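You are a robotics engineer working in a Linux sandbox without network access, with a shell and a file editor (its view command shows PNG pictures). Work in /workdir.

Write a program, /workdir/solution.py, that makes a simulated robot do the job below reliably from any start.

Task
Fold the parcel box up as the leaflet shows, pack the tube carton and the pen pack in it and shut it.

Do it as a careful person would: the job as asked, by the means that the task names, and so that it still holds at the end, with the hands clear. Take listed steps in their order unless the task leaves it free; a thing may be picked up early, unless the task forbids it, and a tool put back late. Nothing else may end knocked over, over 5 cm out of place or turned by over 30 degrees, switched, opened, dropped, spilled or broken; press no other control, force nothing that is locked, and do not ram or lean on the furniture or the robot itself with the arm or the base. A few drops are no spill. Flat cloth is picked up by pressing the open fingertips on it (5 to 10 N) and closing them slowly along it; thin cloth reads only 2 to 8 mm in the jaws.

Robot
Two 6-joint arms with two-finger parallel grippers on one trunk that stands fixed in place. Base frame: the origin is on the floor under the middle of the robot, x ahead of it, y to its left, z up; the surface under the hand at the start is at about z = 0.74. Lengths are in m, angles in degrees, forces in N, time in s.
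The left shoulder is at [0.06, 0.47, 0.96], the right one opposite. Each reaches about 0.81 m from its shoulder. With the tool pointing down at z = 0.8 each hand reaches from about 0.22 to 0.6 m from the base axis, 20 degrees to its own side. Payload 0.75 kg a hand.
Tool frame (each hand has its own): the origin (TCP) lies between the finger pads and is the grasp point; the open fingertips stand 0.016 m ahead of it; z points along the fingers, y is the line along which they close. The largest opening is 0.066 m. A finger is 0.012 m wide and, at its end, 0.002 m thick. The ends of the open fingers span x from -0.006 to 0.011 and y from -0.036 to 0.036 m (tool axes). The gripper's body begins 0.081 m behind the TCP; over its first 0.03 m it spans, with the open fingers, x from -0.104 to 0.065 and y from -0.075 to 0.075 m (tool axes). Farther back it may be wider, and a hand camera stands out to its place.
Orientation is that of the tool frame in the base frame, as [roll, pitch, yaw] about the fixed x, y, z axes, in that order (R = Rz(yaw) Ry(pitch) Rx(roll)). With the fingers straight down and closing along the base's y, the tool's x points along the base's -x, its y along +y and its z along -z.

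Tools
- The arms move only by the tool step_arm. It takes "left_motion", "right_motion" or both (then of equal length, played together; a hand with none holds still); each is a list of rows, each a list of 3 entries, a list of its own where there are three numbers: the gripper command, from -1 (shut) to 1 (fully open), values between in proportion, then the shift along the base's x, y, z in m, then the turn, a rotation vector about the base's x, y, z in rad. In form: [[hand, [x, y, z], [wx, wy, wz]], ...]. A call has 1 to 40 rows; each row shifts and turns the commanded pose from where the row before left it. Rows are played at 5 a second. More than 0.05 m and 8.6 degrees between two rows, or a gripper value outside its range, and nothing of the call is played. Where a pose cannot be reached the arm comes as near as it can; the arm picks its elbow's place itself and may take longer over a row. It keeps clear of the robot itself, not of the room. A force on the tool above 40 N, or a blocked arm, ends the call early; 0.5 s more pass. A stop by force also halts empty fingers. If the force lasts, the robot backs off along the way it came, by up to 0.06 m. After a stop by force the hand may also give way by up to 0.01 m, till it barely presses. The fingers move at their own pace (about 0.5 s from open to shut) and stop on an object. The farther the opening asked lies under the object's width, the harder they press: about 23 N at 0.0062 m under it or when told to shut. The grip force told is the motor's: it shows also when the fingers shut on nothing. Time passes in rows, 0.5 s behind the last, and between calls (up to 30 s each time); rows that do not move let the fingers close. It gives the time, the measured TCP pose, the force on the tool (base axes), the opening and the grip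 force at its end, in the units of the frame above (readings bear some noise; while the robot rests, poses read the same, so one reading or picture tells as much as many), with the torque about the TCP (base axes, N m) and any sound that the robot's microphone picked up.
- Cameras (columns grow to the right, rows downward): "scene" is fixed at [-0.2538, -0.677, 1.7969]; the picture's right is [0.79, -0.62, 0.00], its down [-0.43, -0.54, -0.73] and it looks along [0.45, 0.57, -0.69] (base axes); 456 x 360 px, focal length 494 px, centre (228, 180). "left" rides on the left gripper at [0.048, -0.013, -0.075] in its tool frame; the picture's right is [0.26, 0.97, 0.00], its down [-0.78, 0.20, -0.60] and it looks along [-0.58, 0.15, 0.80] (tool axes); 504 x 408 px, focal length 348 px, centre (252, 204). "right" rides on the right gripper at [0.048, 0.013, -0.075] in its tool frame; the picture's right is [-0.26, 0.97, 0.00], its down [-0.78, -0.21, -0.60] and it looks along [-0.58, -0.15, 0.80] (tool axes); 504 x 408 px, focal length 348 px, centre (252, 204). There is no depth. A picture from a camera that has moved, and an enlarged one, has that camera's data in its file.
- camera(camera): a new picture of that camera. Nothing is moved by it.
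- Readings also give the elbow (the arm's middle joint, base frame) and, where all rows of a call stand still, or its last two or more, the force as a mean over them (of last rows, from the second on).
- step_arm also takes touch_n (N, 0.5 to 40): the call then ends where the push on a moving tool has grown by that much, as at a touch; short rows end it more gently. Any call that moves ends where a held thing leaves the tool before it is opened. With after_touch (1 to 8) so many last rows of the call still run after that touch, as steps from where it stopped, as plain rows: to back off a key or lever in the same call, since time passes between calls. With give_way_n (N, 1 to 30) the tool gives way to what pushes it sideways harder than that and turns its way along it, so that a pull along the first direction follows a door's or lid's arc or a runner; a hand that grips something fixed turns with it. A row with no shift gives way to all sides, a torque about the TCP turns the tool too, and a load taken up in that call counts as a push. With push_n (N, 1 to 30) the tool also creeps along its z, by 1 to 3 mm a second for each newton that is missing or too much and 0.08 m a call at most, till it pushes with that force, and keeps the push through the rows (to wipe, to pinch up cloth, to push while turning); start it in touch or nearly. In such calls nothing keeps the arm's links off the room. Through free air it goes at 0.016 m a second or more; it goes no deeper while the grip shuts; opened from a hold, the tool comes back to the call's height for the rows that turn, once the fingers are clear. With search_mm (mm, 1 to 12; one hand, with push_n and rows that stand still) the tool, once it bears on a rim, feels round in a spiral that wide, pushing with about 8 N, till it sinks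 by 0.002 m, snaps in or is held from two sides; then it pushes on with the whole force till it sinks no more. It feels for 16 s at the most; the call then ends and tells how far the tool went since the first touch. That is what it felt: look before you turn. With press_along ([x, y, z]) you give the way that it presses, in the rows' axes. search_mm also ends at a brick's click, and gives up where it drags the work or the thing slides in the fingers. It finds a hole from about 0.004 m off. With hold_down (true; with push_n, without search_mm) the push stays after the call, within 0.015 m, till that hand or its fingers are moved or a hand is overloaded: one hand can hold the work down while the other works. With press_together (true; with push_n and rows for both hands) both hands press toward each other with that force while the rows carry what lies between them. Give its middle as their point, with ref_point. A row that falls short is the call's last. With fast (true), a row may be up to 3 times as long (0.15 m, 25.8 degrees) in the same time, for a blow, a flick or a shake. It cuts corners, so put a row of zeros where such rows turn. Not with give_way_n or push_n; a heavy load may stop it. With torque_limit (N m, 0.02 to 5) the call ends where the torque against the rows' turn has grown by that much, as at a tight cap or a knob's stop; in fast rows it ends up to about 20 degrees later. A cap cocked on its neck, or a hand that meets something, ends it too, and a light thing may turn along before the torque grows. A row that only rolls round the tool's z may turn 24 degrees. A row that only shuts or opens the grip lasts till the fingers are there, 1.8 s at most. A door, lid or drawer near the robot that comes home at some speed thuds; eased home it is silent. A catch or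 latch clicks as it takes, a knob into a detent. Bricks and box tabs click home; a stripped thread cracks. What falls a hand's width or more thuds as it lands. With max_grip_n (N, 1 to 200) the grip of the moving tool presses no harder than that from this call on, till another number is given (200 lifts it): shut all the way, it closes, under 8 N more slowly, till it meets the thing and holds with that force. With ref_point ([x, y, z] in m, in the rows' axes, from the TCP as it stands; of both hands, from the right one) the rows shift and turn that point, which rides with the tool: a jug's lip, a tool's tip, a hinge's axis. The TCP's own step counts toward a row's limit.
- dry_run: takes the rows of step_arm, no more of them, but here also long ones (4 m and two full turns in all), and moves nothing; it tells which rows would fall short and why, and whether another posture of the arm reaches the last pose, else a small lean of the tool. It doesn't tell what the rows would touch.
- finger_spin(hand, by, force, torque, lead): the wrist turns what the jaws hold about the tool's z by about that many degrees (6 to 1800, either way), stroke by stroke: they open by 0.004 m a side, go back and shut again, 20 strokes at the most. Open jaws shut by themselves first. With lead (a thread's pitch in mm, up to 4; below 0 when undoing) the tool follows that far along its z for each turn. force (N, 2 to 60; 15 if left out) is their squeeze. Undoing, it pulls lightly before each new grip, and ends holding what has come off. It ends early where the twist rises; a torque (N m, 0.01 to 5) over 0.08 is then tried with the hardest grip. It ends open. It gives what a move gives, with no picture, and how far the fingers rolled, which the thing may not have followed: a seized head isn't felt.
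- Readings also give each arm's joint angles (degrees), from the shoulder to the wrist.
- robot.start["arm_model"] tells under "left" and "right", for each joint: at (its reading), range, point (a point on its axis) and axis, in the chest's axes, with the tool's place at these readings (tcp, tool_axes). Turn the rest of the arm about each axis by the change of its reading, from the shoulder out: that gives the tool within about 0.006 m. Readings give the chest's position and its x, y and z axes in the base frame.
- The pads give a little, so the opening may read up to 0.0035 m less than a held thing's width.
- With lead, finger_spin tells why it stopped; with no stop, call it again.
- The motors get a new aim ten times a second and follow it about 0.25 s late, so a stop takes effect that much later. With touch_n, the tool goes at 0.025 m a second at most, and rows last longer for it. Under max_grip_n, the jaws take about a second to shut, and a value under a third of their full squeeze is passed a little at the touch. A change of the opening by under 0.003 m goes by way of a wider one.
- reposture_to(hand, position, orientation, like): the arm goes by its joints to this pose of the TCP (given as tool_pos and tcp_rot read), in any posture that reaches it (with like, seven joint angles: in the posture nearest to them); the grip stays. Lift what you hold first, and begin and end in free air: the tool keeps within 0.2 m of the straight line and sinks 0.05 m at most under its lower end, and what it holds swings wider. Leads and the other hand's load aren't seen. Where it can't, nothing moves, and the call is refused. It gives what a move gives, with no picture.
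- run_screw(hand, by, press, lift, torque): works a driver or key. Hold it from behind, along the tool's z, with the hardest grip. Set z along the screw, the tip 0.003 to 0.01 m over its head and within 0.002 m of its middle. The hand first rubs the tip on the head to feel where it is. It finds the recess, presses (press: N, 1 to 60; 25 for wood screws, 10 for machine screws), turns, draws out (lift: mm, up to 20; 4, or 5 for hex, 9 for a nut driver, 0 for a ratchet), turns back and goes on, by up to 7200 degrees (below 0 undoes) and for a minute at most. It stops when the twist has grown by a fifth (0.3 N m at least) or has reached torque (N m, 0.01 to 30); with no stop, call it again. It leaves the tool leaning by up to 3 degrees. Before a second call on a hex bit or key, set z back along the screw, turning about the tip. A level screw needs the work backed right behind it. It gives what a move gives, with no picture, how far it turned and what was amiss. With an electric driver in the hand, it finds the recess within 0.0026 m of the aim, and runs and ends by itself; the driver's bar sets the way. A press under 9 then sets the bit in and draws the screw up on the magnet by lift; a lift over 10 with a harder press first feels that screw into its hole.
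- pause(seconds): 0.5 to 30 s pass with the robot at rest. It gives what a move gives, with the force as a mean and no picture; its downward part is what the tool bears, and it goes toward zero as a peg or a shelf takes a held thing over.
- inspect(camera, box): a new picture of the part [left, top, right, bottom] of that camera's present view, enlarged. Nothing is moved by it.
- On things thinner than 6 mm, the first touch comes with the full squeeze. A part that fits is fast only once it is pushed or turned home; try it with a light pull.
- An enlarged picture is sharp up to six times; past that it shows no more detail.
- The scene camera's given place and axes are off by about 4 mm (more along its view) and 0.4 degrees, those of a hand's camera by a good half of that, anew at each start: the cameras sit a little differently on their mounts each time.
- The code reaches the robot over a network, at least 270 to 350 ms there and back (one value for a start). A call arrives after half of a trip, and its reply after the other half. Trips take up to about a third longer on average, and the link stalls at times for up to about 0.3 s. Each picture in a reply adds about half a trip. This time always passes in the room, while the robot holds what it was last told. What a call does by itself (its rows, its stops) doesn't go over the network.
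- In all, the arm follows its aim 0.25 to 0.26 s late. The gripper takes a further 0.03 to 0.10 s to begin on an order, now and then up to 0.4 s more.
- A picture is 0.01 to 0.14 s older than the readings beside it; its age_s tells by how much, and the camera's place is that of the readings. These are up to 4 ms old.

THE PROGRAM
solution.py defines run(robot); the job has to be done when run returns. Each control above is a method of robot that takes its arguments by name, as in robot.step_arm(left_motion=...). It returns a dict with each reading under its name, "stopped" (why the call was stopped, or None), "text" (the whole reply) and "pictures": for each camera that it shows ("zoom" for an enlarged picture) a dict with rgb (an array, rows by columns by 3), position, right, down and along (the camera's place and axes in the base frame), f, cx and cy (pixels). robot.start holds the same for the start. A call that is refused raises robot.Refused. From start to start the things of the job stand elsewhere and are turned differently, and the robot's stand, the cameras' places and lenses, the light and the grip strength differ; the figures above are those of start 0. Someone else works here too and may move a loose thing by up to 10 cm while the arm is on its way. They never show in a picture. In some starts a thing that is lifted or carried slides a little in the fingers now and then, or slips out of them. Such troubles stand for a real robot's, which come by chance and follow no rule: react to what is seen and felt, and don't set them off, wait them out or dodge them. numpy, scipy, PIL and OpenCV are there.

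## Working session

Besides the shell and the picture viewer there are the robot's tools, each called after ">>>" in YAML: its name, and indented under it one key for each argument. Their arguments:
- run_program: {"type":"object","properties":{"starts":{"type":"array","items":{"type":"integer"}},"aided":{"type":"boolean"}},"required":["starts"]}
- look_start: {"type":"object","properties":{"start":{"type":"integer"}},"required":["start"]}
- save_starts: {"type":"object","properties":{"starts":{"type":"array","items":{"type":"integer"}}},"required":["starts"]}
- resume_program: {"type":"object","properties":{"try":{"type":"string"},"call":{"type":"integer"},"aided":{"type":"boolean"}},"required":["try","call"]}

Start 0 reads:
time: 0.0
left_tool_pos: [0.3278, 0.3699, 0.9884]
left_tcp_rot: [179.7, -0.6, 179.9]
left_ft_force: [0.5, 0.2, 0.6]
left_ft_torque: [-0.02, 0.01, 0.01]
left_grip_width: 0.0658
left_gripper_force: 0.0
left_joint angles: [20.5, -11.5, 0.0, 116.5, -0.1, 75.7, 20.3]
left_elbow: [0.0598, 0.4695, 1.2665]
right_tool_pos: [0.2883, -0.0118, 1.0098]
right_tcp_rot: [-179.2, -0.4, -179.7]
right_ft_force: [0.0, 0.8, 0.8]
right_ft_torque: [0.02, -0.02, -0.04]
right_grip_width: 0.066
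right_gripper_force: 0.1
right_joint angles: [63.5, 34.0, 0.0, 49.5, 0.1, 97.5, 63.2]
right_elbow: [0.1551, -0.2734, 1.1779]
chest position: [0.0001, -0.0001, 0.9598]
chest axes: [[1.0, 0.0, 0.0], [0.0, 1.0, 0.0], [0.0, 0.0, 1.0]]
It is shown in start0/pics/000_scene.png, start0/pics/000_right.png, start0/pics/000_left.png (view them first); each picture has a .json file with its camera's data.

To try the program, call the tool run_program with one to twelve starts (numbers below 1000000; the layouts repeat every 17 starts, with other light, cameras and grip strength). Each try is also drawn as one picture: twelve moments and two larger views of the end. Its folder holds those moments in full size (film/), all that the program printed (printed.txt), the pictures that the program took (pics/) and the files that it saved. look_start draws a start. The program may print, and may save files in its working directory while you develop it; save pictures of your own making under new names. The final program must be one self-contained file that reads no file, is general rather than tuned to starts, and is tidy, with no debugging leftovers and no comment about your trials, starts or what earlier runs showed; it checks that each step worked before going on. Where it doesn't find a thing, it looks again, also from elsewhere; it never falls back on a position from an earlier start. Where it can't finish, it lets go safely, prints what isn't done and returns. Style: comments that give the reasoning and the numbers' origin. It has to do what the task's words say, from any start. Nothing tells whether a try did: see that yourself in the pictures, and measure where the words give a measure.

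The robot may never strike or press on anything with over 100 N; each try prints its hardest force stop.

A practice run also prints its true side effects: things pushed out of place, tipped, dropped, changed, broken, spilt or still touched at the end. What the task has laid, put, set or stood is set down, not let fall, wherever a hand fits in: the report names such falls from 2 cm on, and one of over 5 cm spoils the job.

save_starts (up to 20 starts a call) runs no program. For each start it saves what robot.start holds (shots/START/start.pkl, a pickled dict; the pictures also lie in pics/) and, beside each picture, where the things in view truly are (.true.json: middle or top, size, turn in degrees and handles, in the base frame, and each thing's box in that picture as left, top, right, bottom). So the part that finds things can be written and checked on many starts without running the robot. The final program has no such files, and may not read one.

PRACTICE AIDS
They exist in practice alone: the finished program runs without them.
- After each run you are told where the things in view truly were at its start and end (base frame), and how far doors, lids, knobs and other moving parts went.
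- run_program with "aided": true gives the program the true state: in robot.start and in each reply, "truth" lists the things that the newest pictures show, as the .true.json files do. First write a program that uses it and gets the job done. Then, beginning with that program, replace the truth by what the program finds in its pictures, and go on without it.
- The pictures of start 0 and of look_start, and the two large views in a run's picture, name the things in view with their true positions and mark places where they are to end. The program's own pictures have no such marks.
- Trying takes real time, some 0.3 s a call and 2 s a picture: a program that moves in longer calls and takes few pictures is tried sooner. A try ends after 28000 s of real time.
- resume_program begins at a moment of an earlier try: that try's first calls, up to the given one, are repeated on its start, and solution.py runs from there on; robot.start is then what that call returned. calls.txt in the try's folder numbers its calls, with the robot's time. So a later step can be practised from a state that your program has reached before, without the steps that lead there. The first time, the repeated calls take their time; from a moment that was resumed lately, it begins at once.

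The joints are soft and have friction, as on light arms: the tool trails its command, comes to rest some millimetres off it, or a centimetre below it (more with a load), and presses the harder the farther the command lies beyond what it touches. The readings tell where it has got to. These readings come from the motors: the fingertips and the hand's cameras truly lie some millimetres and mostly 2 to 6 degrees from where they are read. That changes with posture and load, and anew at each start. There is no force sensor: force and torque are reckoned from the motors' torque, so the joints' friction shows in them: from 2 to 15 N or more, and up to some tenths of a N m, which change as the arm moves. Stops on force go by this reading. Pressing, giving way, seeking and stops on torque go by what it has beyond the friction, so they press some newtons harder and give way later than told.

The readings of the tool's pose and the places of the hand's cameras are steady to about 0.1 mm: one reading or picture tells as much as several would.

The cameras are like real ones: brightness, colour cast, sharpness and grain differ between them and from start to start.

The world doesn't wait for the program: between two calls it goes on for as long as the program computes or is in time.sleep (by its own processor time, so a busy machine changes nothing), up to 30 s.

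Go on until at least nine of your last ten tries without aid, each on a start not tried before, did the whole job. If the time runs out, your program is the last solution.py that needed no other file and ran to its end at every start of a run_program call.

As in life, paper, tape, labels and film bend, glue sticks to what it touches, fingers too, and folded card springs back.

```bash
cd /workdir; ls -laR . | head -50; cat start0/pics/*.json; nproc; free -g; python3 -V
```

```text
.:
total 16
drwxr-xr-x  4 agent agent 4096 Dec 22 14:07 .
drwxr-xr-x 22 root  root  4096 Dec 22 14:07 ..
drwxr-xr-x  2 agent agent 4096 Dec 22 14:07 pics
drwxr-xr-x  3 agent agent 4096 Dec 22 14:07 start0

./pics:
total 8
drwxr-xr-x 2 agent agent 4096 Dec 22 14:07 .
drwxr-xr-x 4 agent agent 4096 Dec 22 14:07 ..

./start0:
total 12
drwxr-xr-x 3 agent agent 4096 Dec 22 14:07 .
drwxr-xr-x 4 agent agent 4096 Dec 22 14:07 ..
drwxr-xr-x 2 agent agent 4096 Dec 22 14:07 pics

./start0/pics:
total 772
drwxr-xr-x 2 agent agent   4096 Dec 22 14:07 .
drwxr-xr-x 3 agent agent   4096 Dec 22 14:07 ..
-rw-r--r-- 1 agent agent    198 Jan  1  1970 000_left.json
-rw-r--r-- 1 agent agent 253483 Jan  1  1970 000_left.png
-rw-r--r-- 1 agent agent    199 Jan  1  1970 000_right.json
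-rw-r--r-- 1 agent agent 269978 Jan  1  1970 000_right.png
-rw-r--r-- 1 agent agent    199 Jan  1  1970 000_scene.json
-rw-r--r-- 1 agent agent 243429 Jan  1  1970 000_scene.png
{"position": [0.2814, 0.3563, 1.0637], "right": [-0.2537, 0.9673, 0.0072], "down": [0.7825, 0.2008, 0.5895], "along": [0.5687, 0.1551, -0.8078], "f": 347.9, "cx": 252.0, "cy": 204.0, "age_s": 0.097}{"position": [0.2412, 0.0006, 1.0845], "right": [0.2515, 0.9677, -0.0159], "down": [0.781, -0.1932, 0.5938], "along": [0.5716, -0.1618, -0.8044], "f": 347.9, "cx": 252.0, "cy": 204.0, "age_s": 0.105}{"position": [-0.2538, -0.677, 1.7969], "right": [0.7855, -0.6189, 0.0], "down": [-0.4262, -0.5409, -0.7251], "along": [0.4488, 0.5695, -0.6887], "f": 494.5, "cx": 228.0, "cy": 180.0, "age_s": 0.092}2
               total        used        free      shared  buff/cache   available
Mem:               3           0           3           0           0           3
Swap:              0           0           0
Python 3.13.15
```

View /workdir/start0/pics/000_scene.png

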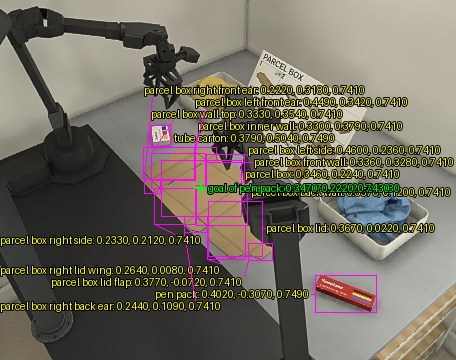

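View /workdir/start0/pics/000_right.png

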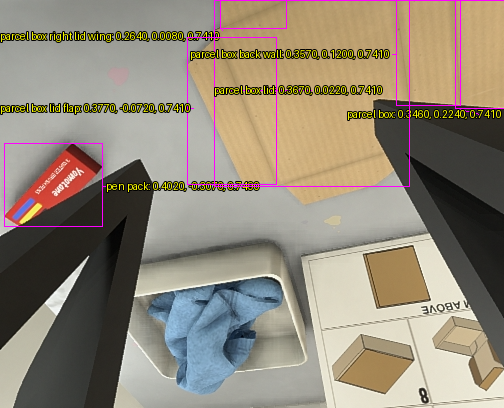

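View /workdir/start0/pics/000_left.png

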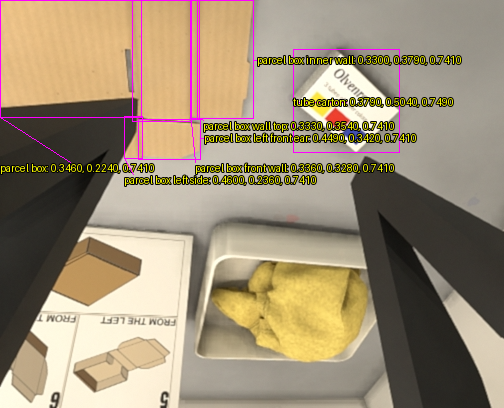

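>>> save_starts:
  starts: [0,1,2,3,4,5,6,7,8,9,10,11,12,13,14,15,16]

```text
shots/0: start.pkl, pics/000_scene.true.json, pics/000_right.true.json, pics/000_left.true.json
shots/1: start.pkl, pics/000_scene.true.json, pics/000_right.true.json, pics/000_left.true.json
shots/2: start.pkl, pics/000_scene.true.json, pics/000_right.true.json, pics/000_left.true.json
shots/3: start.pkl, pics/000_scene.true.json, pics/000_right.true.json, pics/000_left.true.json
shots/4: start.pkl, pics/000_scene.true.json, pics/000_right.true.json, pics/000_left.true.json
shots/5: start.pkl, pics/000_scene.true.json, pics/000_right.true.json, pics/000_left.true.json
shots/6: start.pkl, pics/000_scene.true.json, pics/000_right.true.json, pics/000_left.true.json
shots/7: start.pkl, pics/000_scene.true.json, pics/000_right.true.json, pics/000_left.true.json
shots/8: start.pkl, pics/000_scene.true.json, pics/000_right.true.json, pics/000_left.true.json
shots/9: start.pkl, pics/000_scene.true.json, pics/000_right.true.json, pics/000_left.true.json
shots/10: start.pkl, pics/000_scene.true.json, pics/000_right.true.json, pics/000_left.true.json
shots/11: start.pkl, pics/000_scene.true.json, pics/000_right.true.json, pics/000_left.true.json
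shots/12: start.pkl, pics/000_scene.true.json, pics/000_right.true.json, pics/000_left.true.json
shots/13: start.pkl, pics/000_scene.true.json, pics/000_right.true.json, pics/000_left.true.json
shots/14: start.pkl, pics/000_scene.true.json, pics/000_right.true.json, pics/000_left.true.json
shots/15: start.pkl, pics/000_scene.true.json, pics/000_right.true.json, pics/000_left.true.json
shots/16: start.pkl, pics/000_scene.true.json, pics/000_right.true.json, pics/000_left.true.json
```

```bash
cd /workdir; ls -R shots/0; cat shots/0/pics/000_scene.true.json; echo; python3 -c "
import pickle
s=pickle.load(open('shots/0/start.pkl','rb'))
for k,v in s.items():
    if k!='pictures': print(k, ':', v)
print(s['pictures'].keys(), s['pictures']['scene'].keys())
"; pip list 2>/dev/null
```

```text
shots/0:
pics
start.pkl

shots/0/pics:
000_left.json
000_left.png
000_left.true.json
000_right.json
000_right.png
000_right.true.json
000_scene.json
000_scene.png
000_scene.true.json
{"time_s": 0.0, "things": [{"name": "parcel box", "centre": [0.346, 0.224, 0.741], "size": [0.183, 0.163, 0.003], "yaw": -174.0, "tilt": 0, "foot_top_z": [0.74, 0.743], "box": [161, 160, 241, 216]}, {"name": "tube carton", "centre": [0.379, 0.504, 0.749], "size": [0.085, 0.055, 0.019], "yaw": 63.0, "tilt": 0, "foot_top_z": [0.74, 0.759], "box": [151, 125, 170, 146]}, {"name": "parcel box inside", "top": [0.347, 0.222, 0.743], "size": [0.156, 0.126], "yaw": -174.0}, {"name": "pen pack", "centre": [0.402, -0.307, 0.749], "size": [0.142, 0.04, 0.018], "yaw": -64.0, "tilt": 0, "foot_top_z": [0.74, 0.758], "box": [315, 275, 376, 312]}, {"name": "parcel box inner wall", "centre": [0.33, 0.379, 0.741], "handles": [[0.329, 0.393, 0.741]], "moves": "turns", "axis": [0.99, 0.1, 0.0], "pivot": [0.332, 0.357, 0.741], "now":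 0.0, "shut_open": [90.0, 0.0], "box": [143, 147, 194, 179]}, {"name": "parcel box wall top", "centre": [0.333, 0.354, 0.741], "moves": "turns", "axis": [0.99, 0.1, 0.0], "pivot": [0.333, 0.35, 0.741], "now": -0.0, "shut_open": [90.0, 0.0], "box": [151, 153, 195, 180]}, {"name": "parcel box front wall", "centre": [0.336, 0.328, 0.741], "moves": "turns", "axis": [0.99, 0.1, 0.0], "pivot": [0.338, 0.305, 0.741], "now": -0.0, "shut_open": [90.0, 0.0], "box": [151, 153, 205, 188]}, {"name": "parcel box right lid wing", "centre": [0.264, 0.008, 0.741], "handles": [[0.253, -0.003, 0.741]], "moves": "turns", "axis": [-0.1, 0.99, 0.0], "pivot": [0.281, 0.013, 0.741], "now": 0.0, "shut_open": [90.0, 0.0], "box": [207, 225, 245, 259]}, {"name": "parcel box left front ear", "centre": [0.449, 0.342, 0.741], "handles": [[0.437, 0.363, 0.741]], "moves": "turns", "axis": [0.99, 0.1, 0.0], "pivot": [0.452, 0.314, 0.741], "now": -0.0, "shut_open": [90.0, 0.0], "box": [195, 147, 216, 160]}, {"name": "parcel box right front ear", "centre": [0.222, 0.318, 0.741], "handles": [[0.224, 0.341, 0.741]], "moves": "turns", "axis": [0.99, 0.1, 0.0], "pivot": [0.224, 0.29, 0.741], "now": -0.0, "shut_open": [90.0, 0.0], "box": [144, 179, 160, 193]}, {"name": "parcel box lid", "centre": [0.367, 0.022, 0.741], "moves": "turns", "axis": [-0.99, -0.1, 0.0], "pivot": [0.36, 0.098, 0.741], "now": 0.0, "shut_open": [90.0, 0.0], "box": [208, 201, 262, 256]}, {"name": "parcel box lid flap", "centre": [0.377, -0.072, 0.741], "handles": [[0.378, -0.083, 0.741]], "moves": "turns", "axis": [-0.99, -0.1, 0.0], "pivot": [0.375, -0.054, 0.741], "now": 0.0, "shut_open": [90.0, 0.0], "box": [248, 243, 272, 260]}, {"name": "parcel box right back ear", "centre": [0.244, 0.109, 0.741], "handles": [[0.25, 0.091, 0.741]],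 "moves": "turns", "axis": [-0.99, -0.1, 0.0], "pivot": [0.24, 0.134, 0.741], "now": 0.0, "shut_open": [90.0, 0.0], "box": [184, 216, 207, 232]}, {"name": "parcel box back wall", "centre": [0.357, 0.12, 0.741], "moves": "turns", "axis": [-0.99, -0.1, 0.0], "pivot": [0.355, 0.143, 0.741], "now": -0.0, "shut_open": [90.0, 0.0], "box": [196, 185, 247, 225]}, {"name": "parcel box left side", "centre": [0.46, 0.236, 0.741], "moves": "turns", "axis": [0.1, -0.99, 0.0], "pivot": [0.437, 0.234, 0.741], "now": 0.0, "shut_open": [90.0, 0.0], "box": [206, 154, 244, 185]}, {"name": "parcel box right side", "centre": [0.233, 0.212, 0.741], "moves": "turns", "axis": [-0.1, 0.99, 0.0], "pivot": [0.255, 0.215, 0.741], "now": 0.0, "shut_open": [90.0, 0.0], "box": [154, 188, 195, 224]}]}
stopped : None
text : time: 0.0
left_tool_pos: [0.3278, 0.3699, 0.9884]
left_tcp_rot: [179.7, -0.6, 179.9]
left_ft_force: [0.5, 0.2, 0.6]
left_ft_torque: [-0.02, 0.01, 0.01]
left_grip_width: 0.0658
left_gripper_force: 0.0
left_joint angles: [20.5, -11.5, 0.0, 116.5, -0.1, 75.7, 20.3]
left_elbow: [0.0598, 0.4695, 1.2665]
right_tool_pos: [0.2883, -0.0118, 1.0098]
right_tcp_rot: [-179.2, -0.4, -179.7]
right_ft_force: [0.0, 0.8, 0.8]
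right_ft_torque: [0.02, -0.02, -0.04]
right_grip_width: 0.066
right_gripper_force: 0.1
right_joint angles: [63.5, 34.0, 0.0, 49.5, 0.1, 97.5, 63.2]
right_elbow: [0.1551, -0.2734, 1.1779]
chest position: [0.0001, -0.0001, 0.9598]
chest axes: [[1.0, 0.0, 0.0], [0.0, 1.0, 0.0], [0.0, 0.0, 1.0]]
time : 0.0
left_tool_pos : [0.3278, 0.3699, 0.9884]
left_tcp_rot : [179.7, -0.6, 179.9]
left_ft_force : [0.5, 0.2, 0.6]
left_ft_torque : [-0.02, 0.01, 0.01]
left_grip_width : 0.0658
left_gripper_force : 0.0
left_joint angles : [20.5, -11.5, 0.0, 116.5, -0.1, 75.7, 20.3]
left_elbow : [0.0598, 0.4695, 1.2665]
right_tool_pos : [0.2883, -0.0118, 1.0098]
right_tcp_rot : [-179.2, -0.4, -179.7]
right_ft_force : [0.0, 0.8, 0.8]
right_ft_torque : [0.02, -0.02, -0.04]
right_grip_width : 0.066
right_gripper_force : 0.1
right_joint angles : [63.5, 34.0, 0.0, 49.5, 0.1, 97.5, 63.2]
right_elbow : [0.1551, -0.2734, 1.1779]
chest position : [0.0001, -0.0001, 0.9598]
chest axes : [[1.0, 0.0, 0.0], [0.0, 1.0, 0.0], [0.0, 0.0, 1.0]]
arm_model : {'left': {'at': [20.51, -11.48, 0.0, 116.52, -0.06, 75.67, 20.34], 'range': [[-175.0, 175.0], [-104.0, 70.0], [0.0, 0.0], [2.0, 178.0], [-175.0, 175.0], [-105.0, 126.0], [-175.0, 175.0]], 'point': [[0.06, 0.47, -0.048], [0.06, 0.47, 0.0], [0.06, 0.47, 0.0], [0.0587, 0.4705, 0.3059], [0.2396, 0.4028, 0.254], [0.3301, 0.369, 0.228], [0.3289, 0.3695, 0.1233]], 'axis': [[0.0, 0.0, -1.0], [0.3503, 0.9366, 0.0], [0.0, 0.0, 0.0], [0.3503, 0.9366, 0.0], [-0.9046, 0.3383, 0.2594], [0.3506, 0.9365, 0.001], [0.0112, -0.0052, 0.9999]], 'slides': [False, False, False, False, False, False, False], 'tcp': [0.3279, 0.37, 0.0283], 'tool_axes': [[-0.9999, 0.0023, 0.0104], [0.0024, 1.0, 0.0052], [-0.0104, 0.0052, -0.9999]]}, 'right': {'at': [63.52, 33.98, 0.0, 49.5, 0.05, 97.47, 63.21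], 'range': [[-175.0, 175.0], [-104.0, 70.0], [0.0, 0.0], [2.0, 178.0], [-175.0, 175.0], [-105.0, 126.0], [-175.0, 175.0]], 'point': [[0.06, -0.47, -0.0481], [0.06, -0.47, 0.0], [0.06, -0.47, 0.0], [0.1568, -0.2757, 0.2155], [0.2454, -0.0979, 0.2382], [0.2897, -0.009, 0.2496], [0.2889, -0.0105, 0.1449]], 'axis': [[0.0, 0.0, 1.0], [-0.8951, 0.4459, 0.0], [0.0, 0.0, 0.0], [-0.8951, 0.4459, 0.0], [0.4431, 0.8893, 0.1136], [-0.8951, 0.4459, 0.0009], [-0.0081, -0.0143, -0.9999]], 'slides': [False, False, False, False, False, False, False], 'tcp': [0.2882, -0.0118, 0.0499], 'tool_axes': [[-1.0, -0.0045, 0.0074], [-0.0046, 0.9999, -0.0143], [-0.0073, -0.0143, -0.9999]]}}
dict_keys(['scene', 'right', 'left']) dict_keys(['position', 'right', 'down', 'along', 'f', 'cx', 'cy', 'age_s', 'rgb'])
```

```bash
cd /workdir; python3 -c "
from PIL import Image
W=Image.new('RGB',(456*4,360*3))
for i in range(12):
    W.paste(Image.open(f'shots/{i}/pics/000_scene.png'),((i%4)*456,(i//4)*360))
W.save('m_scene.png')
"
```

```text
(no output)
```

View /workdir/m_scene.png

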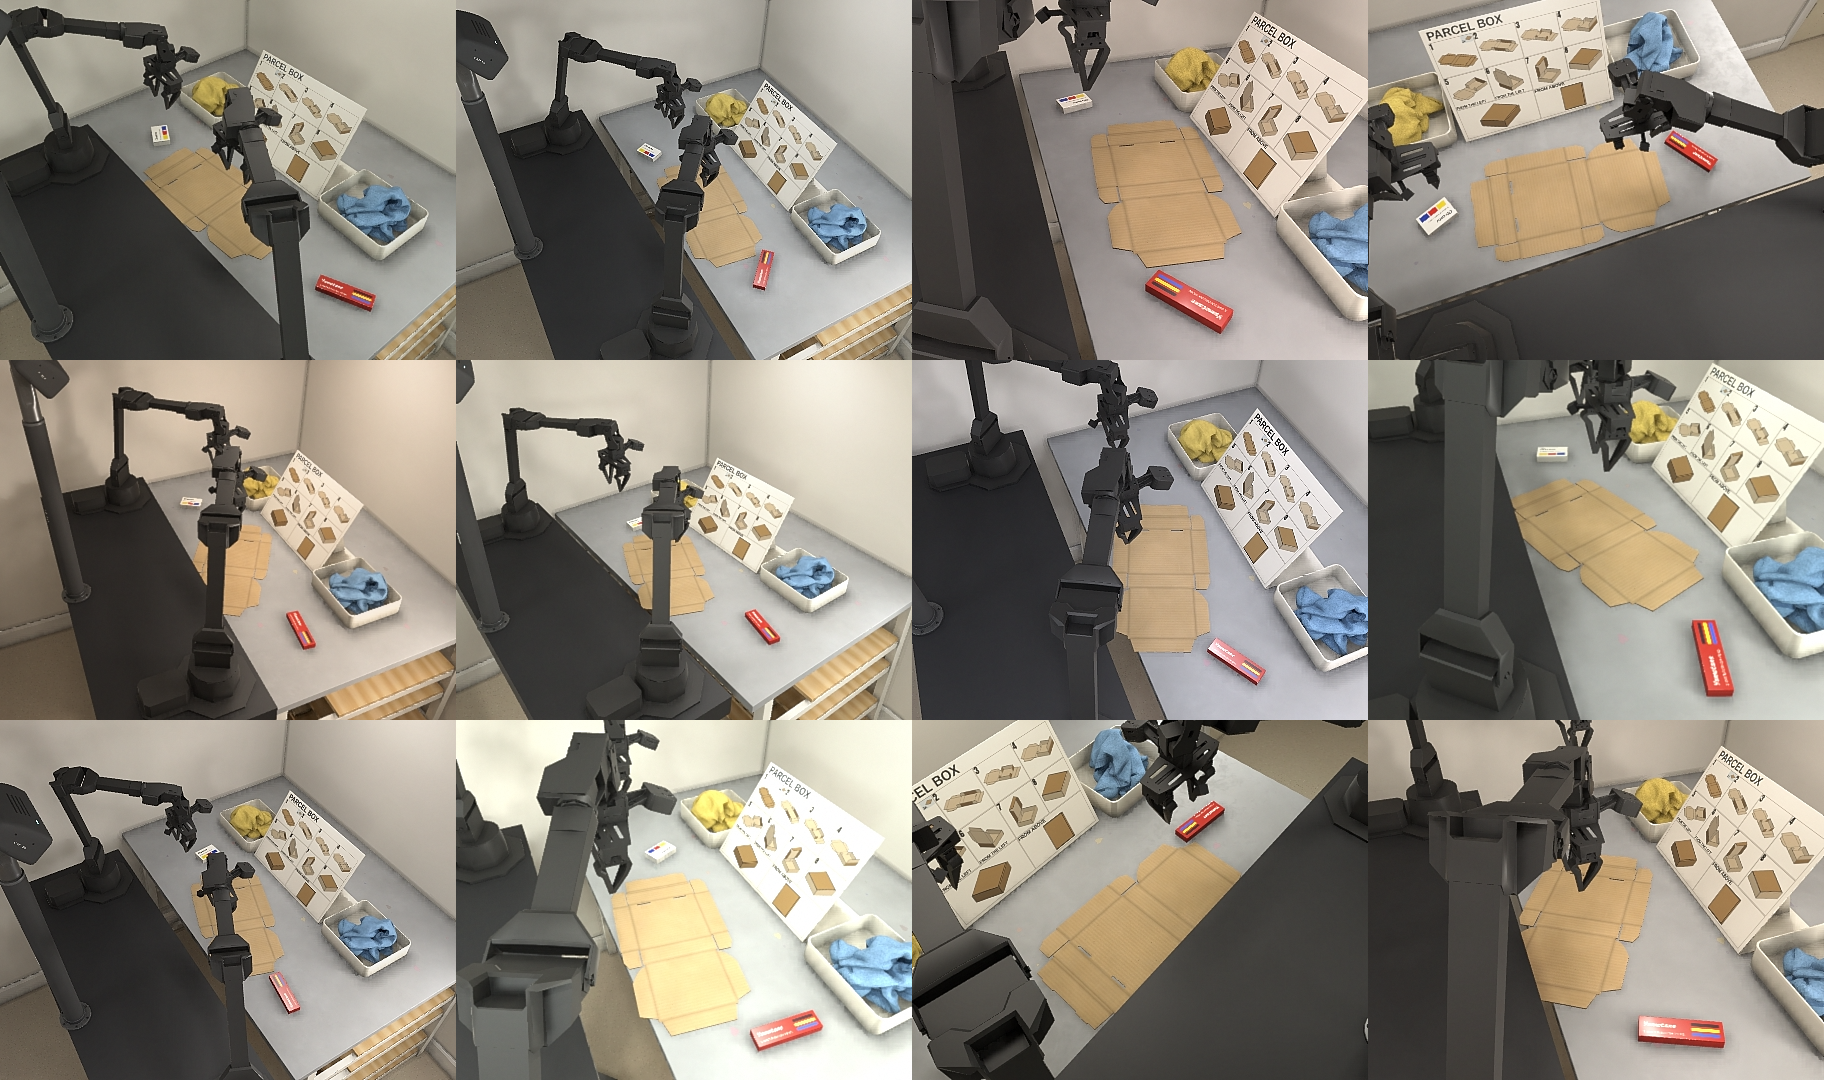

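```bash
cd /workdir; python3 -c "
import json,pickle,numpy as np
for i in range(17):
    T={}
    for c in ['scene','left','right']:
        for t in json.load(open(f'shots/{i}/pics/000_{c}.true.json'))['things']:
            T[t['name']]=t
    s=pickle.load(open(f'shots/{i}/start.pkl','rb'))
    print(i, [ (n[:4],T[n]['centre'],T[n]['size'],T[n]['yaw']) for n in ['parcel box','tube carton','pen pack'] if n in T], len(T))
    print('    ',s['left_tool_pos'],s['right_tool_pos'],s['arm_model']['left']['point'][1],s['arm_model']['right']['point'][1],s['chest position'], np.round(s['pictures']['scene']['position'],2), s['pictures']['scene']['f'], s['pictures']['left']['f'],s['pictures']['right']['f'])
names=set()
for i in range(17):
    for c in ['scene','left','right']:
        for t in json.load(open(f'shots/{i}/pics/000_{c}.true.json'))['things']:
            names.add(t['name'])
print(names)
"; python3 -c "import cv2,scipy,numpy,PIL;print(cv2.__version__,scipy.__version__,numpy.__version__,PIL.__version__)"; python3 -c "import matplotlib" ; python3 -c "import mujoco"
```

```text
0 [('parc', [0.346, 0.224, 0.741], [0.183, 0.163, 0.003], -174.0), ('tube', [0.379, 0.504, 0.749], [0.085, 0.055, 0.019], 63.0), ('pen ', [0.402, -0.307, 0.749], [0.142, 0.04, 0.018], -64.0)] 16
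     [0.3278, 0.3699, 0.9884] [0.2883, -0.0118, 1.0098] [0.06, 0.47, 0.0] [0.06, -0.47, 0.0] [0.0001, -0.0001, 0.9598] [-0.25 -0.68  1.8 ] 494.5 347.9 347.9
1 [('parc', [0.424, 0.027, 0.741], [0.183, 0.163, 0.003], 172.0), ('tube', [0.349, 0.321, 0.749], [0.085, 0.055, 0.019], -64.0), ('pen ', [0.441, -0.358, 0.749], [0.142, 0.04, 0.018], 44.0)] 16
     [0.3769, 0.1787, 1.009] [0.3207, -0.1475, 1.0399] [0.06, 0.47, 0.0] [0.06, -0.47, 0.0] [0.0001, -0.0, 0.9601] [-0.21 -1.05  2.07] 494.5 347.9 347.9
2 [('parc', [0.446, 0.064, 0.741], [0.183, 0.163, 0.003], 171.0), ('tube', [0.328, 0.384, 0.749], [0.085, 0.055, 0.019], -169.0), ('pen ', [0.369, -0.331, 0.749], [0.142, 0.04, 0.018], 126.0)] 16
     [0.3228, 0.1437, 1.0528] [0.2681, -0.1073, 1.0652] [0.06, 0.47, 0.0] [0.06, -0.47, 0.0] [-0.0, 0.0001, 0.96] [ 0.15 -0.76  1.36] 466.4 347.9 347.9
3 [('parc', [0.365, 0.232, 0.741], [0.183, 0.163, 0.003], 174.0), ('tube', [0.404, 0.493, 0.749], [0.085, 0.055, 0.019], 114.0), ('pen ', [0.37, -0.177, 0.749], [0.142, 0.04, 0.018], 34.0)] 16
     [0.37, 0.4508, 1.003] [0.352, 0.0008, 0.9755] [0.06, 0.47, 0.0] [0.06, -0.47, 0.0] [0.0, -0.0001, 0.9598] [0.01 0.22 1.72] 406.4 347.9 347.9
4 [('parc', [0.37, 0.096, 0.741], [0.183, 0.163, 0.003], 147.0), ('tube', [0.336, 0.452, 0.749], [0.085, 0.055, 0.019], -32.0), ('pen ', [0.405, -0.34, 0.749], [0.142, 0.04, 0.018], -98.0)] 16
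     [0.3598, 0.2121, 1.0478] [0.2804, -0.0668, 1.0522] [0.06, 0.47, 0.0] [0.06, -0.47, 0.0] [0.0001, -0.0001, 0.9601] [-0.23 -1.2   1.91] 494.5 347.9 347.9
5 [('parc', [0.44, 0.086, 0.741], [0.183, 0.163, 0.003], 158.0), ('tube', [0.494, 0.344, 0.749], [0.085, 0.055, 0.019], -1.0), ('pen ', [0.48, -0.405, 0.749], [0.142, 0.04, 0.018], -101.0)] 16
     [0.3086, 0.1725, 1.0603] [0.3345, -0.1104, 0.9971] [0.06, 0.47, 0.0] [0.06, -0.47, 0.0] [0.0, -0.0, 0.96] [-0.4  -1.18  1.82] 494.5 347.9 347.9
6 [('parc', [0.431, 0.041, 0.741], [0.183, 0.163, 0.003], 158.0), ('tube', [0.367, 0.386, 0.749], [0.085, 0.055, 0.019], 37.0), ('pen ', [0.467, -0.343, 0.749], [0.142, 0.04, 0.018], -60.0)] 16
     [0.3615, 0.2096, 1.0404] [0.2747, -0.0876, 1.0566] [0.06, 0.47, 0.0] [0.06, -0.47, 0.0] [-0.0002, -0.0, 0.96] [ 0.05 -0.74  1.89] 494.5 347.9 347.9
7 [('parc', [0.325, 0.046, 0.741], [0.183, 0.163, 0.003], -158.0), ('tube', [0.34, 0.37, 0.749], [0.085, 0.055, 0.019], -16.0), ('pen ', [0.425, -0.402, 0.749], [0.142, 0.04, 0.018], 73.0)] 16
     [0.3858, 0.1571, 0.9771] [0.3343, -0.1113, 0.9861] [0.06, 0.47, 0.0] [0.06, -0.47, 0.0] [0.0001, -0.0001, 0.9599] [ 0.1  -0.82  1.37] 467.5 347.9 347.9
8 [('parc', [0.444, 0.202, 0.741], [0.183, 0.163, 0.003], 162.0), ('tube', [0.501, 0.484, 0.749], [0.085, 0.055, 0.019], 7.0), ('pen ', [0.39, -0.206, 0.749], [0.142, 0.04, 0.018], 81.0)] 16
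     [0.3178, 0.3201, 1.0183] [0.2878, 0.0142, 0.995] [0.06, 0.47, 0.0] [0.06, -0.47, 0.0] [0.0001, 0.0001, 0.96] [-0.19 -0.82  2.11] 494.5 347.9 347.9
9 [('parc', [0.454, 0.127, 0.741], [0.183, 0.163, 0.003], 170.0), ('tube', [0.544, 0.4, 0.749], [0.085, 0.055, 0.019], -158.0), ('pen ', [0.544, -0.263, 0.749], [0.142, 0.04, 0.018], -7.0)] 16
     [0.4123, 0.3451, 1.0113] [0.2874, -0.0301, 1.0733] [0.06, 0.47, 0.0] [0.06, -0.47, 0.0] [-0.0001, 0.0001, 0.96] [ 0.19 -0.54  1.48] 391.8 347.9 347.9
10 [('parc', [0.289, 0.129, 0.741], [0.183, 0.163, 0.003], 178.0), ('pen ', [0.376, -0.247, 0.749], [0.142, 0.04, 0.018], 85.0)] 16
     [0.4536, 0.3759, 1.0476] [0.2874, -0.0196, 1.0455] [0.06, 0.47, 0.0] [0.06, -0.47, 0.0] [-0.0001, 0.0, 0.96] [-0.04  0.47  1.65] 475.7 347.9 347.9
11 [('parc', [0.365, 0.142, 0.741], [0.183, 0.163, 0.003], 148.0), ('tube', [0.389, 0.402, 0.749], [0.085, 0.055, 0.019], -131.0), ('pen ', [0.394, -0.266, 0.749], [0.142, 0.04, 0.018], -24.0)] 16
     [0.3956, 0.3303, 1.0262] [0.2856, -0.0303, 0.9452] [0.06, 0.47, 0.0] [0.06, -0.47, 0.0] [0.0002, 0.0001, 0.96] [ 0.12 -0.63  1.39] 442.2 347.9 347.9
12 [('parc', [0.403, 0.109, 0.741], [0.183, 0.163, 0.003], 148.0), ('tube', [0.506, 0.403, 0.749], [0.085, 0.055, 0.019], -112.0), ('pen ', [0.338, -0.331, 0.749], [0.142, 0.04, 0.018], -57.0)] 16
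     [0.4356, 0.3495, 0.9738] [0.3442, -0.0732, 0.9727] [0.06, 0.47, 0.0] [0.06, -0.47, 0.0] [-0.0001, -0.0, 0.9601] [0.03 0.5  1.65] 378.2 347.9 347.9
13 [('parc', [0.415, 0.093, 0.741], [0.183, 0.163, 0.003], 170.0), ('tube', [0.453, 0.344, 0.749], [0.085, 0.055, 0.019], -149.0), ('pen ', [0.489, -0.32, 0.749], [0.142, 0.04, 0.018], -141.0)] 16
     [0.3659, 0.2009, 0.9728] [0.2777, -0.0768, 1.0676] [0.06, 0.47, 0.0] [0.06, -0.47, 0.0] [0.0001, -0.0001, 0.96] [ 0.18 -0.57  1.57] 391.4 347.9 347.9
14 [('parc', [0.446, 0.071, 0.741], [0.183, 0.163, 0.003], 173.0), ('tube', [0.449, 0.378, 0.749], [0.085, 0.055, 0.019], -24.0), ('pen ', [0.358, -0.326, 0.749], [0.142, 0.04, 0.018], 150.0)] 16
     [0.4201, 0.2869, 0.9865] [0.3385, -0.098, 0.9956] [0.06, 0.47, 0.0] [0.06, -0.47, 0.0] [0.0001, -0.0, 0.9599] [0.1  0.07 1.76] 394.6 347.9 347.9
15 [('parc', [0.41, -0.077, 0.741], [0.183, 0.163, 0.003], 30.0), ('tube', [0.329, 0.355, 0.749], [0.085, 0.055, 0.019], -30.0), ('pen ', [0.338, -0.344, 0.749], [0.142, 0.04, 0.018], -99.0)] 16
     [0.2814, 0.0657, 1.0733] [0.3209, -0.1467, 1.0425] [0.06, 0.47, 0.0] [0.06, -0.47, 0.0] [-0.0, 0.0001, 0.96] [ 0.19 -0.62  1.55] 373.1 347.9 347.9
16 [('parc', [0.444, -0.094, 0.741], [0.183, 0.163, 0.003], -6.0), ('tube', [0.354, 0.364, 0.749], [0.085, 0.055, 0.019], -139.0), ('pen ', [0.421, -0.434, 0.749], [0.142, 0.04, 0.018], -175.0)] 16
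     [0.3351, 0.11, 1.0371] [0.3439, -0.2367, 1.0018] [0.06, 0.47, 0.0] [0.06, -0.47, 0.0] [-0.0001, 0.0, 0.96] [-0.17 -0.94  2.23] 494.5 347.9 347.9
{'parcel box leaflet', 'parcel box', 'parcel box lid', 'parcel box right lid wing', 'parcel box right side', 'parcel box left back ear', 'parcel box front wall', 'parcel box left side', 'parcel box inside', 'yellow painting shirt', 'parcel box wall top', 'parcel box right front ear', 'parcel box right back ear', 'pen pack', 'washing basket', 'parcel box left front ear', 'parcel box back wall', 'parcel box lid flap', 'parcel box inner wall', 'tube carton', 'parcel box left lid wing'}
4.12.0 1.16.1 2.3.5 12.3.0Traceback (most recent call last):
  File "<string>", line 1, in <module>
    import matplotlib
ModuleNotFoundError: No module named 'matplotlib'
```

```bash
cd /workdir; cat > solution.py <<'EOF'
import numpy as np
from PIL import Image
def run(robot):
    r = robot.camera(camera='scene')
    print(r['text'])
    # enlarge leaflet
    for i,b in enumerate([[50,0,150,70],[140,0,240,70],[70,60,170,140],[150,40,250,120]]):
        r = robot.inspect(camera='scene', box=b)
        print(r['text'], r['pictures']['zoom']['rgb'].shape, {k:v for k,v in r['pictures']['zoom'].items() if k!='rgb'})
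    for i,b in enumerate([[90,130,200,270],[190,130,310,270]]):
        r = robot.inspect(camera='scene', box=b)
    r = robot.step_arm(left_motion=[[1,[0,0,0.01],[0,0,0]]])
    print(r['text'], r.keys(), r['pictures'].keys())
    r = robot.dry_run(left_motion=[[1,[0,0,0.01],[0,0,0]],[1,[1,0,0.01],[0,0,0]]])
    print(r['text'], r.keys())
    r = robot.pause(seconds=0.5)
    print(r['text'], r.keys())
EOF
```

```text
(no output)
```

>>> run_program:
  starts: [3]
  aided: true

```text
start 3: the program ran to its end; ended at 7 s after 10 calls; force stops 0; side effects: none; picture: runs/002_start3/film.png
truly, at the start (base frame, m): parcel box middle [0.365, 0.232, 0.741], turned 174.0 degrees; tube carton middle [0.404, 0.493, 0.749], turned 114.0 degrees; parcel box inside top [0.365, 0.23, 0.743], turned 174.0 degrees; pen pack middle [0.37, -0.177, 0.749], turned 34.0 degrees; parcel box lid middle [0.343, 0.03, 0.741], turned to 0.0 degrees (shut 90.0, open 0.0); parcel box lid flap middle [0.333, -0.064, 0.741], turned to 0.0 degrees (shut 90.0, open 0.0); parcel box left lid wing middle [0.446, 0.015, 0.741], turned to 0.0 degrees (shut 90.0, open 0.0); parcel box right lid wing middle [0.239, 0.038, 0.741], turned to 0.0 degrees (shut 90.0, open 0.0); parcel box back wall middle [0.353, 0.128, 0.741], turned to -0.0 degrees (shut 90.0, open 0.0); parcel box inner wall middle [0.381, 0.386, 0.741], turned to 0.0 degrees (shut 90.0, open 0.0); parcel box wall top middle [0.379, 0.361, 0.741], turned to -0.0 degrees (shut 90.0, open 0.0); parcel box left back ear middle [0.467, 0.116, 0.741], turned to 0.0 degrees (shut 90.0, open 0.0); parcel box front wall middle [0.376, 0.335, 0.741], turned to -0.0 degrees (shut 90.0, open 0.0); parcel box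 right back ear middle [0.24, 0.141, 0.741], turned to 0.0 degrees (shut 90.0, open 0.0); parcel box right front ear middle [0.263, 0.35, 0.741], turned to -0.0 degrees (shut 90.0, open 0.0); parcel box left front ear middle [0.49, 0.326, 0.741], turned to -0.0 degrees (shut 90.0, open 0.0)
truly, at the end (base frame, m): parcel box middle [0.365, 0.232, 0.741], turned 174.0 degrees; tube carton middle [0.404, 0.493, 0.749], turned 114.0 degrees; parcel box inside top [0.365, 0.23, 0.743], turned 174.0 degrees; pen pack middle [0.37, -0.177, 0.749], turned 34.0 degrees; parcel box lid middle [0.343, 0.03, 0.741], turned to 0.0 degrees (shut 90.0, open 0.0); parcel box lid flap middle [0.333, -0.064, 0.741], turned to 0.0 degrees (shut 90.0, open 0.0); parcel box left lid wing middle [0.446, 0.015, 0.741], turned to 0.0 degrees (shut 90.0, open 0.0); parcel box right lid wing middle [0.239, 0.038, 0.741], turned to 0.0 degrees (shut 90.0, open 0.0); parcel box back wall middle [0.353, 0.128, 0.741], turned to -0.0 degrees (shut 90.0, open 0.0); parcel box inner wall middle [0.381, 0.386, 0.741], turned to 0.0 degrees (shut 90.0, open 0.0); parcel box left back ear middle [0.467, 0.116, 0.741], turned to 0.0 degrees (shut 90.0, open 0.0); parcel box wall top middle [0.379, 0.361, 0.741], turned to -0.0 degrees (shut 90.0, open 0.0); parcel box right back ear middle [0.24, 0.141, 0.741], turned to 0.0 degrees (shut 90.0, open 0.0); parcel box front wall middle [0.376, 0.335, 0.741], turned to -0.0 degrees (shut 90.0, open 0.0); parcel box right front ear middle [0.263, 0.35, 0.741], turned to -0.0 degrees (shut 90.0, open 0.0); parcel box left front ear middle [0.49, 0.326, 0.741], turned to -0.0 degrees (shut 90.0, open 0.0)
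truly, parts that move: parcel box lid turns from 90 (shut) to 0 (open) degrees: 0 at the start, 0 to 0 on the way, 0 at the end; parcel box lid flap turns from 90 (shut) to 0 (open) degrees: 0 at the start, 0 to 0 on the way, 0 at the end; parcel box left lid wing turns from 90 (shut) to 0 (open) degrees: 0 at the start, 0 to 0 on the way, 0 at the end; parcel box right lid wing turns from 90 (shut) to 0 (open) degrees: 0 at the start, 0 to 0 on the way, 0 at the end; parcel box back wall turns from 90 (shut) to 0 (open) degrees: -0 at the start, -0 to -0 on the way, -0 at the end; parcel box inner wall turns from 90 (shut) to 0 (open) degrees: 0 at the start, 0 to 0 on the way, 0 at the end; parcel box wall top turns from 90 (shut) to 0 (open) degrees: -0 at the start, -0 to -0 on the way, -0 at the end; parcel box left back ear turns from 90 (shut) to 0 (open) degrees: 0 at the start, 0 to 0 on the way, 0 at the end
2]
left_grip_width: 0.0661
left_gripper_force: 0.0
left_joint angles: [3.5, -7.5, 0.0, 108.5, 0.2, 80.4, 3.3]
left_elbow: [0.0804, 0.4682, 1.2659]
right_tool_pos: [0.3519, 0.0009, 0.9741]
right_tcp_rot: [-179.1, -0.7, -179.7]
right_ft_force: [1.4, 2.5, 2.0]
right_ft_torque: [-0.03, 0.07, 0.04]
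right_grip_width: 0.0661
right_gripper_force: 0.1
right_joint angles: [58.2, 48.4, 0.0, 30.2, 0.2, 102.5, 57.9]
right_elbow: [0.2004, -0.2482, 1.1152]
left joints allow a turn about the tool's z of: [170.0, -170.0]
chest position: [0.0, -0.0001, 0.9598]
chest axes: [[1.0, 0.0, 0.0], [0.0, 1.0, 0.0], [0.0, 0.0, 1.0]] dict_keys(['stopped', 'text', 'time', 'left_tool_pos', 'left_tcp_rot', 'left_ft_force', 'left_ft_torque', 'left_grip_width', 'left_gripper_force', 'left_joint angles', 'left_elbow', 'right_tool_pos', 'right_tcp_rot', 'right_ft_force', 'right_ft_torque', 'right_grip_width', 'right_gripper_force', 'right_joint angles', 'right_elbow', "left joints allow a turn about the tool's z of", 'chest position', 'chest axes', 'truth', 'pictures']) dict_keys([])
left hand would fall short: row 2 (row 2: the arm is stretched; short by 0.769 m and 0.0 degrees; no clear posture reaches the last pose from here) dict_keys(['stopped', 'text', 'left hand would fall short', 'truth', 'pictures'])
time: 6.9
left_tool_pos: [0.3693, 0.4507, 1.0095]
left_tcp_rot: [-179.9, -1.2, 179.9]
left_ft_force: [-0.2, 0.9, -1.4]
left_mean force: [-0.29, 0.11, -1.38]
left_ft_torque: [-0.03, -0.09, -0.05]
left_grip_width: 0.0661
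left_gripper_force: 0.1
left_joint angles: [3.5, -7.5, 0.0, 108.3, 0.1, 80.5, 3.3]
left_elbow: [0.0804, 0.4682, 1.2659]
right_tool_pos: [0.3518, 0.0009, 0.9741]
right_tcp_rot: [-179.1, -0.7, -179.7]
right_ft_force: [1.2, 3.4, 0.7]
right_mean force: [1.57, 2.58, 0.74]
right_ft_torque: [-0.05, 0.04, 0.01]
right_grip_width: 0.0661
right_gripper_force: 0.1
right_joint angles: [58.2, 48.4, 0.0, 30.3, 0.2, 102.5, 57.9]
right_elbow: [0.2004, -0.2482, 1.1152]
chest position: [0.0, -0.0001, 0.9598]
chest axes: [[1.0, 0.0, 0.0], [0.0, 1.0, 0.0], [0.0, 0.0, 1.0]] dict_keys(['stopped', 'text', 'time', 'left_tool_pos', 'left_tcp_rot', 'left_ft_force', 'left_mean force', 'left_ft_torque', 'left_grip_width', 'left_gripper_force', 'left_joint angles', 'left_elbow', 'right_tool_pos', 'right_tcp_rot', 'right_ft_force', 'right_mean force', 'right_ft_torque', 'right_grip_width', 'right_gripper_force', 'right_joint angles', 'right_elbow', 'chest position', 'chest axes', 'truth', 'pictures'])
```

```bash
cd /workdir; ls -R runs/002_start3 | head -60; cat runs/002_start3/calls.txt; head -c 2500 runs/002_start3/printed.txt; python3 -c "import mujoco; print(mujoco.__version__)"
```

```text
runs/002_start3:
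calls.txt
film
film.png
pics
printed.txt
solution.py

runs/002_start3/film:
00_0s.png
01_0s.png
02_0s.png
03_0s.png
04_0s.png
05_0s.png
06_6s.png
07_6s.png
08_6s.png
09_6s.png
10_7s.png
11_7s.png

runs/002_start3/pics:
000_left.json
000_left.png
000_right.json
000_right.png
000_scene.json
000_scene.png
001_scene.json
001_scene.png
002_zoom.json
002_zoom.png
003_zoom.json
003_zoom.png
004_zoom.json
004_zoom.png
005_zoom.json
005_zoom.png
006_zoom.json
006_zoom.png
007_zoom.json
007_zoom.png
1 0.2 s camera
2 0.7 s inspect
3 1.3 s inspect
4 1.8 s inspect
5 2.5 s inspect
6 3.1 s inspect
7 3.6 s inspect
8 5.1 s step_arm
9 5.6 s dry_run
10 6.9 s pause
taken
4.56 times; it has an f, cx and cy of its own (360, 456, 3) {'position': array([0.0096, 0.2181, 1.7239]), 'right': array([-0.3188, -0.9478,  0.    ]), 'down': array([-0.8828,  0.297 , -0.364 ]), 'along': array([ 0.345 , -0.116 , -0.9314]), 'f': 1853.4, 'cx': 811.7, 'cy': 820.8, 'age_s': 0.068}
4.56 times; it has an f, cx and cy of its own (360, 456, 3) {'position': array([0.0096, 0.2181, 1.7239]), 'right': array([-0.3188, -0.9478,  0.    ]), 'down': array([-0.8828,  0.297 , -0.364 ]), 'along': array([ 0.345 , -0.116 , -0.9314]), 'f': 1853.4, 'cx': 401.3, 'cy': 820.8, 'age_s': 0.085}
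4.50 times; it has an f, cx and cy of its own (360, 456, 3) {'position': array([0.0096, 0.2181, 1.7239]), 'right': array([-0.3188, -0.9478,  0.    ]), 'down': array([-0.8828,  0.297 , -0.364 ]), 'along': array([ 0.345 , -0.116 , -0.9314]), 'f': 1829.0, 'cx': 714.0, 'cy': 540.0, 'age_s': 0.073}
4.50 times; it has an f, cx and cy of its own (360, 456, 3) {'position': array([0.0096, 0.2181, 1.7239]), 'right': array([-0.3188, -0.9478,  0.    ]), 'down': array([-0.8828,  0.297 , -0.364 ]), 'along': array([ 0.345 , -0.116 , -0.9314]), 'f': 1829.0, 'cx': 354.0, 'cy': 630.0, 'age_s': 0.101}
time: 5.1
left_tool_pos: [0.3688, 0.4508, 1.0083]
left_tcp_rot: [-179.9, -1.4, 179.9]
left_ft_force: [-0.6, -0.6, -0.5]
left_ft_torque: [0.01, -0.11, -0.02]
left_grip_width: 0.0661
left_gripper_force: 0.0
left_joint angles: [3.5, -7.5, 0.0, 108.5, 0.2, 80.4, 3.3]
left_elbow: [0.0804, 0.4682, 1.2659]
right_tool_pos: [0.3519, 0.0009, 0.9741]
right_tcp_rot: [-179.1, -0.7, -179.7]
right_ft_force: [1.4, 2.5, 2.0]
right_ft_torque: [-0.03, 0.07, 0.04]
right_grip_width: 0.0661
right_gripper_force: 0.1
right_joint angles: [58.2, 48.4, 0.0, 30.2, 0.2, 102.5, 57.9]
right_elbow: [0.2004, -0.2482, 1.1152]
left joints allow a turn about the tool's z of: [170.0, -170.0]
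chest position: [0.0, -0.0001, 0.9598]
chest axes: [[1.0, 0.0, 0.0], [0.0, 1.0, 0.0], [0.0, 0.0, 1.0]] dict_keys(['stopped', 'text', 'time', 'left_tool_pos', 'left_tcp_rot', 'left_ft_force', 'left_ft_torque', 'left_grip_width', 'left_gripper_force', 'left_joint angles', 'left_elbow', 'right_tool_pos', 'right_tcp_rot', 'right_ft_force', 'right_ft_torque', 'right_grip_width', 'right_gripper_force', 'right_joint angles', 'right_elbow', "left joints allow a turn about the tool's z of", 'chest position', 'chest axes', 'truth', 'pictures']) dict_keys([])
left hand would fall short: row 2 (row 2: the arm is stretched; short by 0.769 m and 0.0 degree3.10.0
```

```bash
cd /workdir; python3 -c "
from PIL import Image
W=Image.new('RGB',(456*3,360*2))
for k,i in enumerate([2,3,6,4,5,7]):
    W.paste(Image.open(f'runs/002_start3/pics/00{i}_zoom.png'),((k%3)*456,(k//3)*360))
W=W.resize((456*4,360*8//3),Image.LANCZOS)
W.save('m.png')
"
```

```text
(no output)
```

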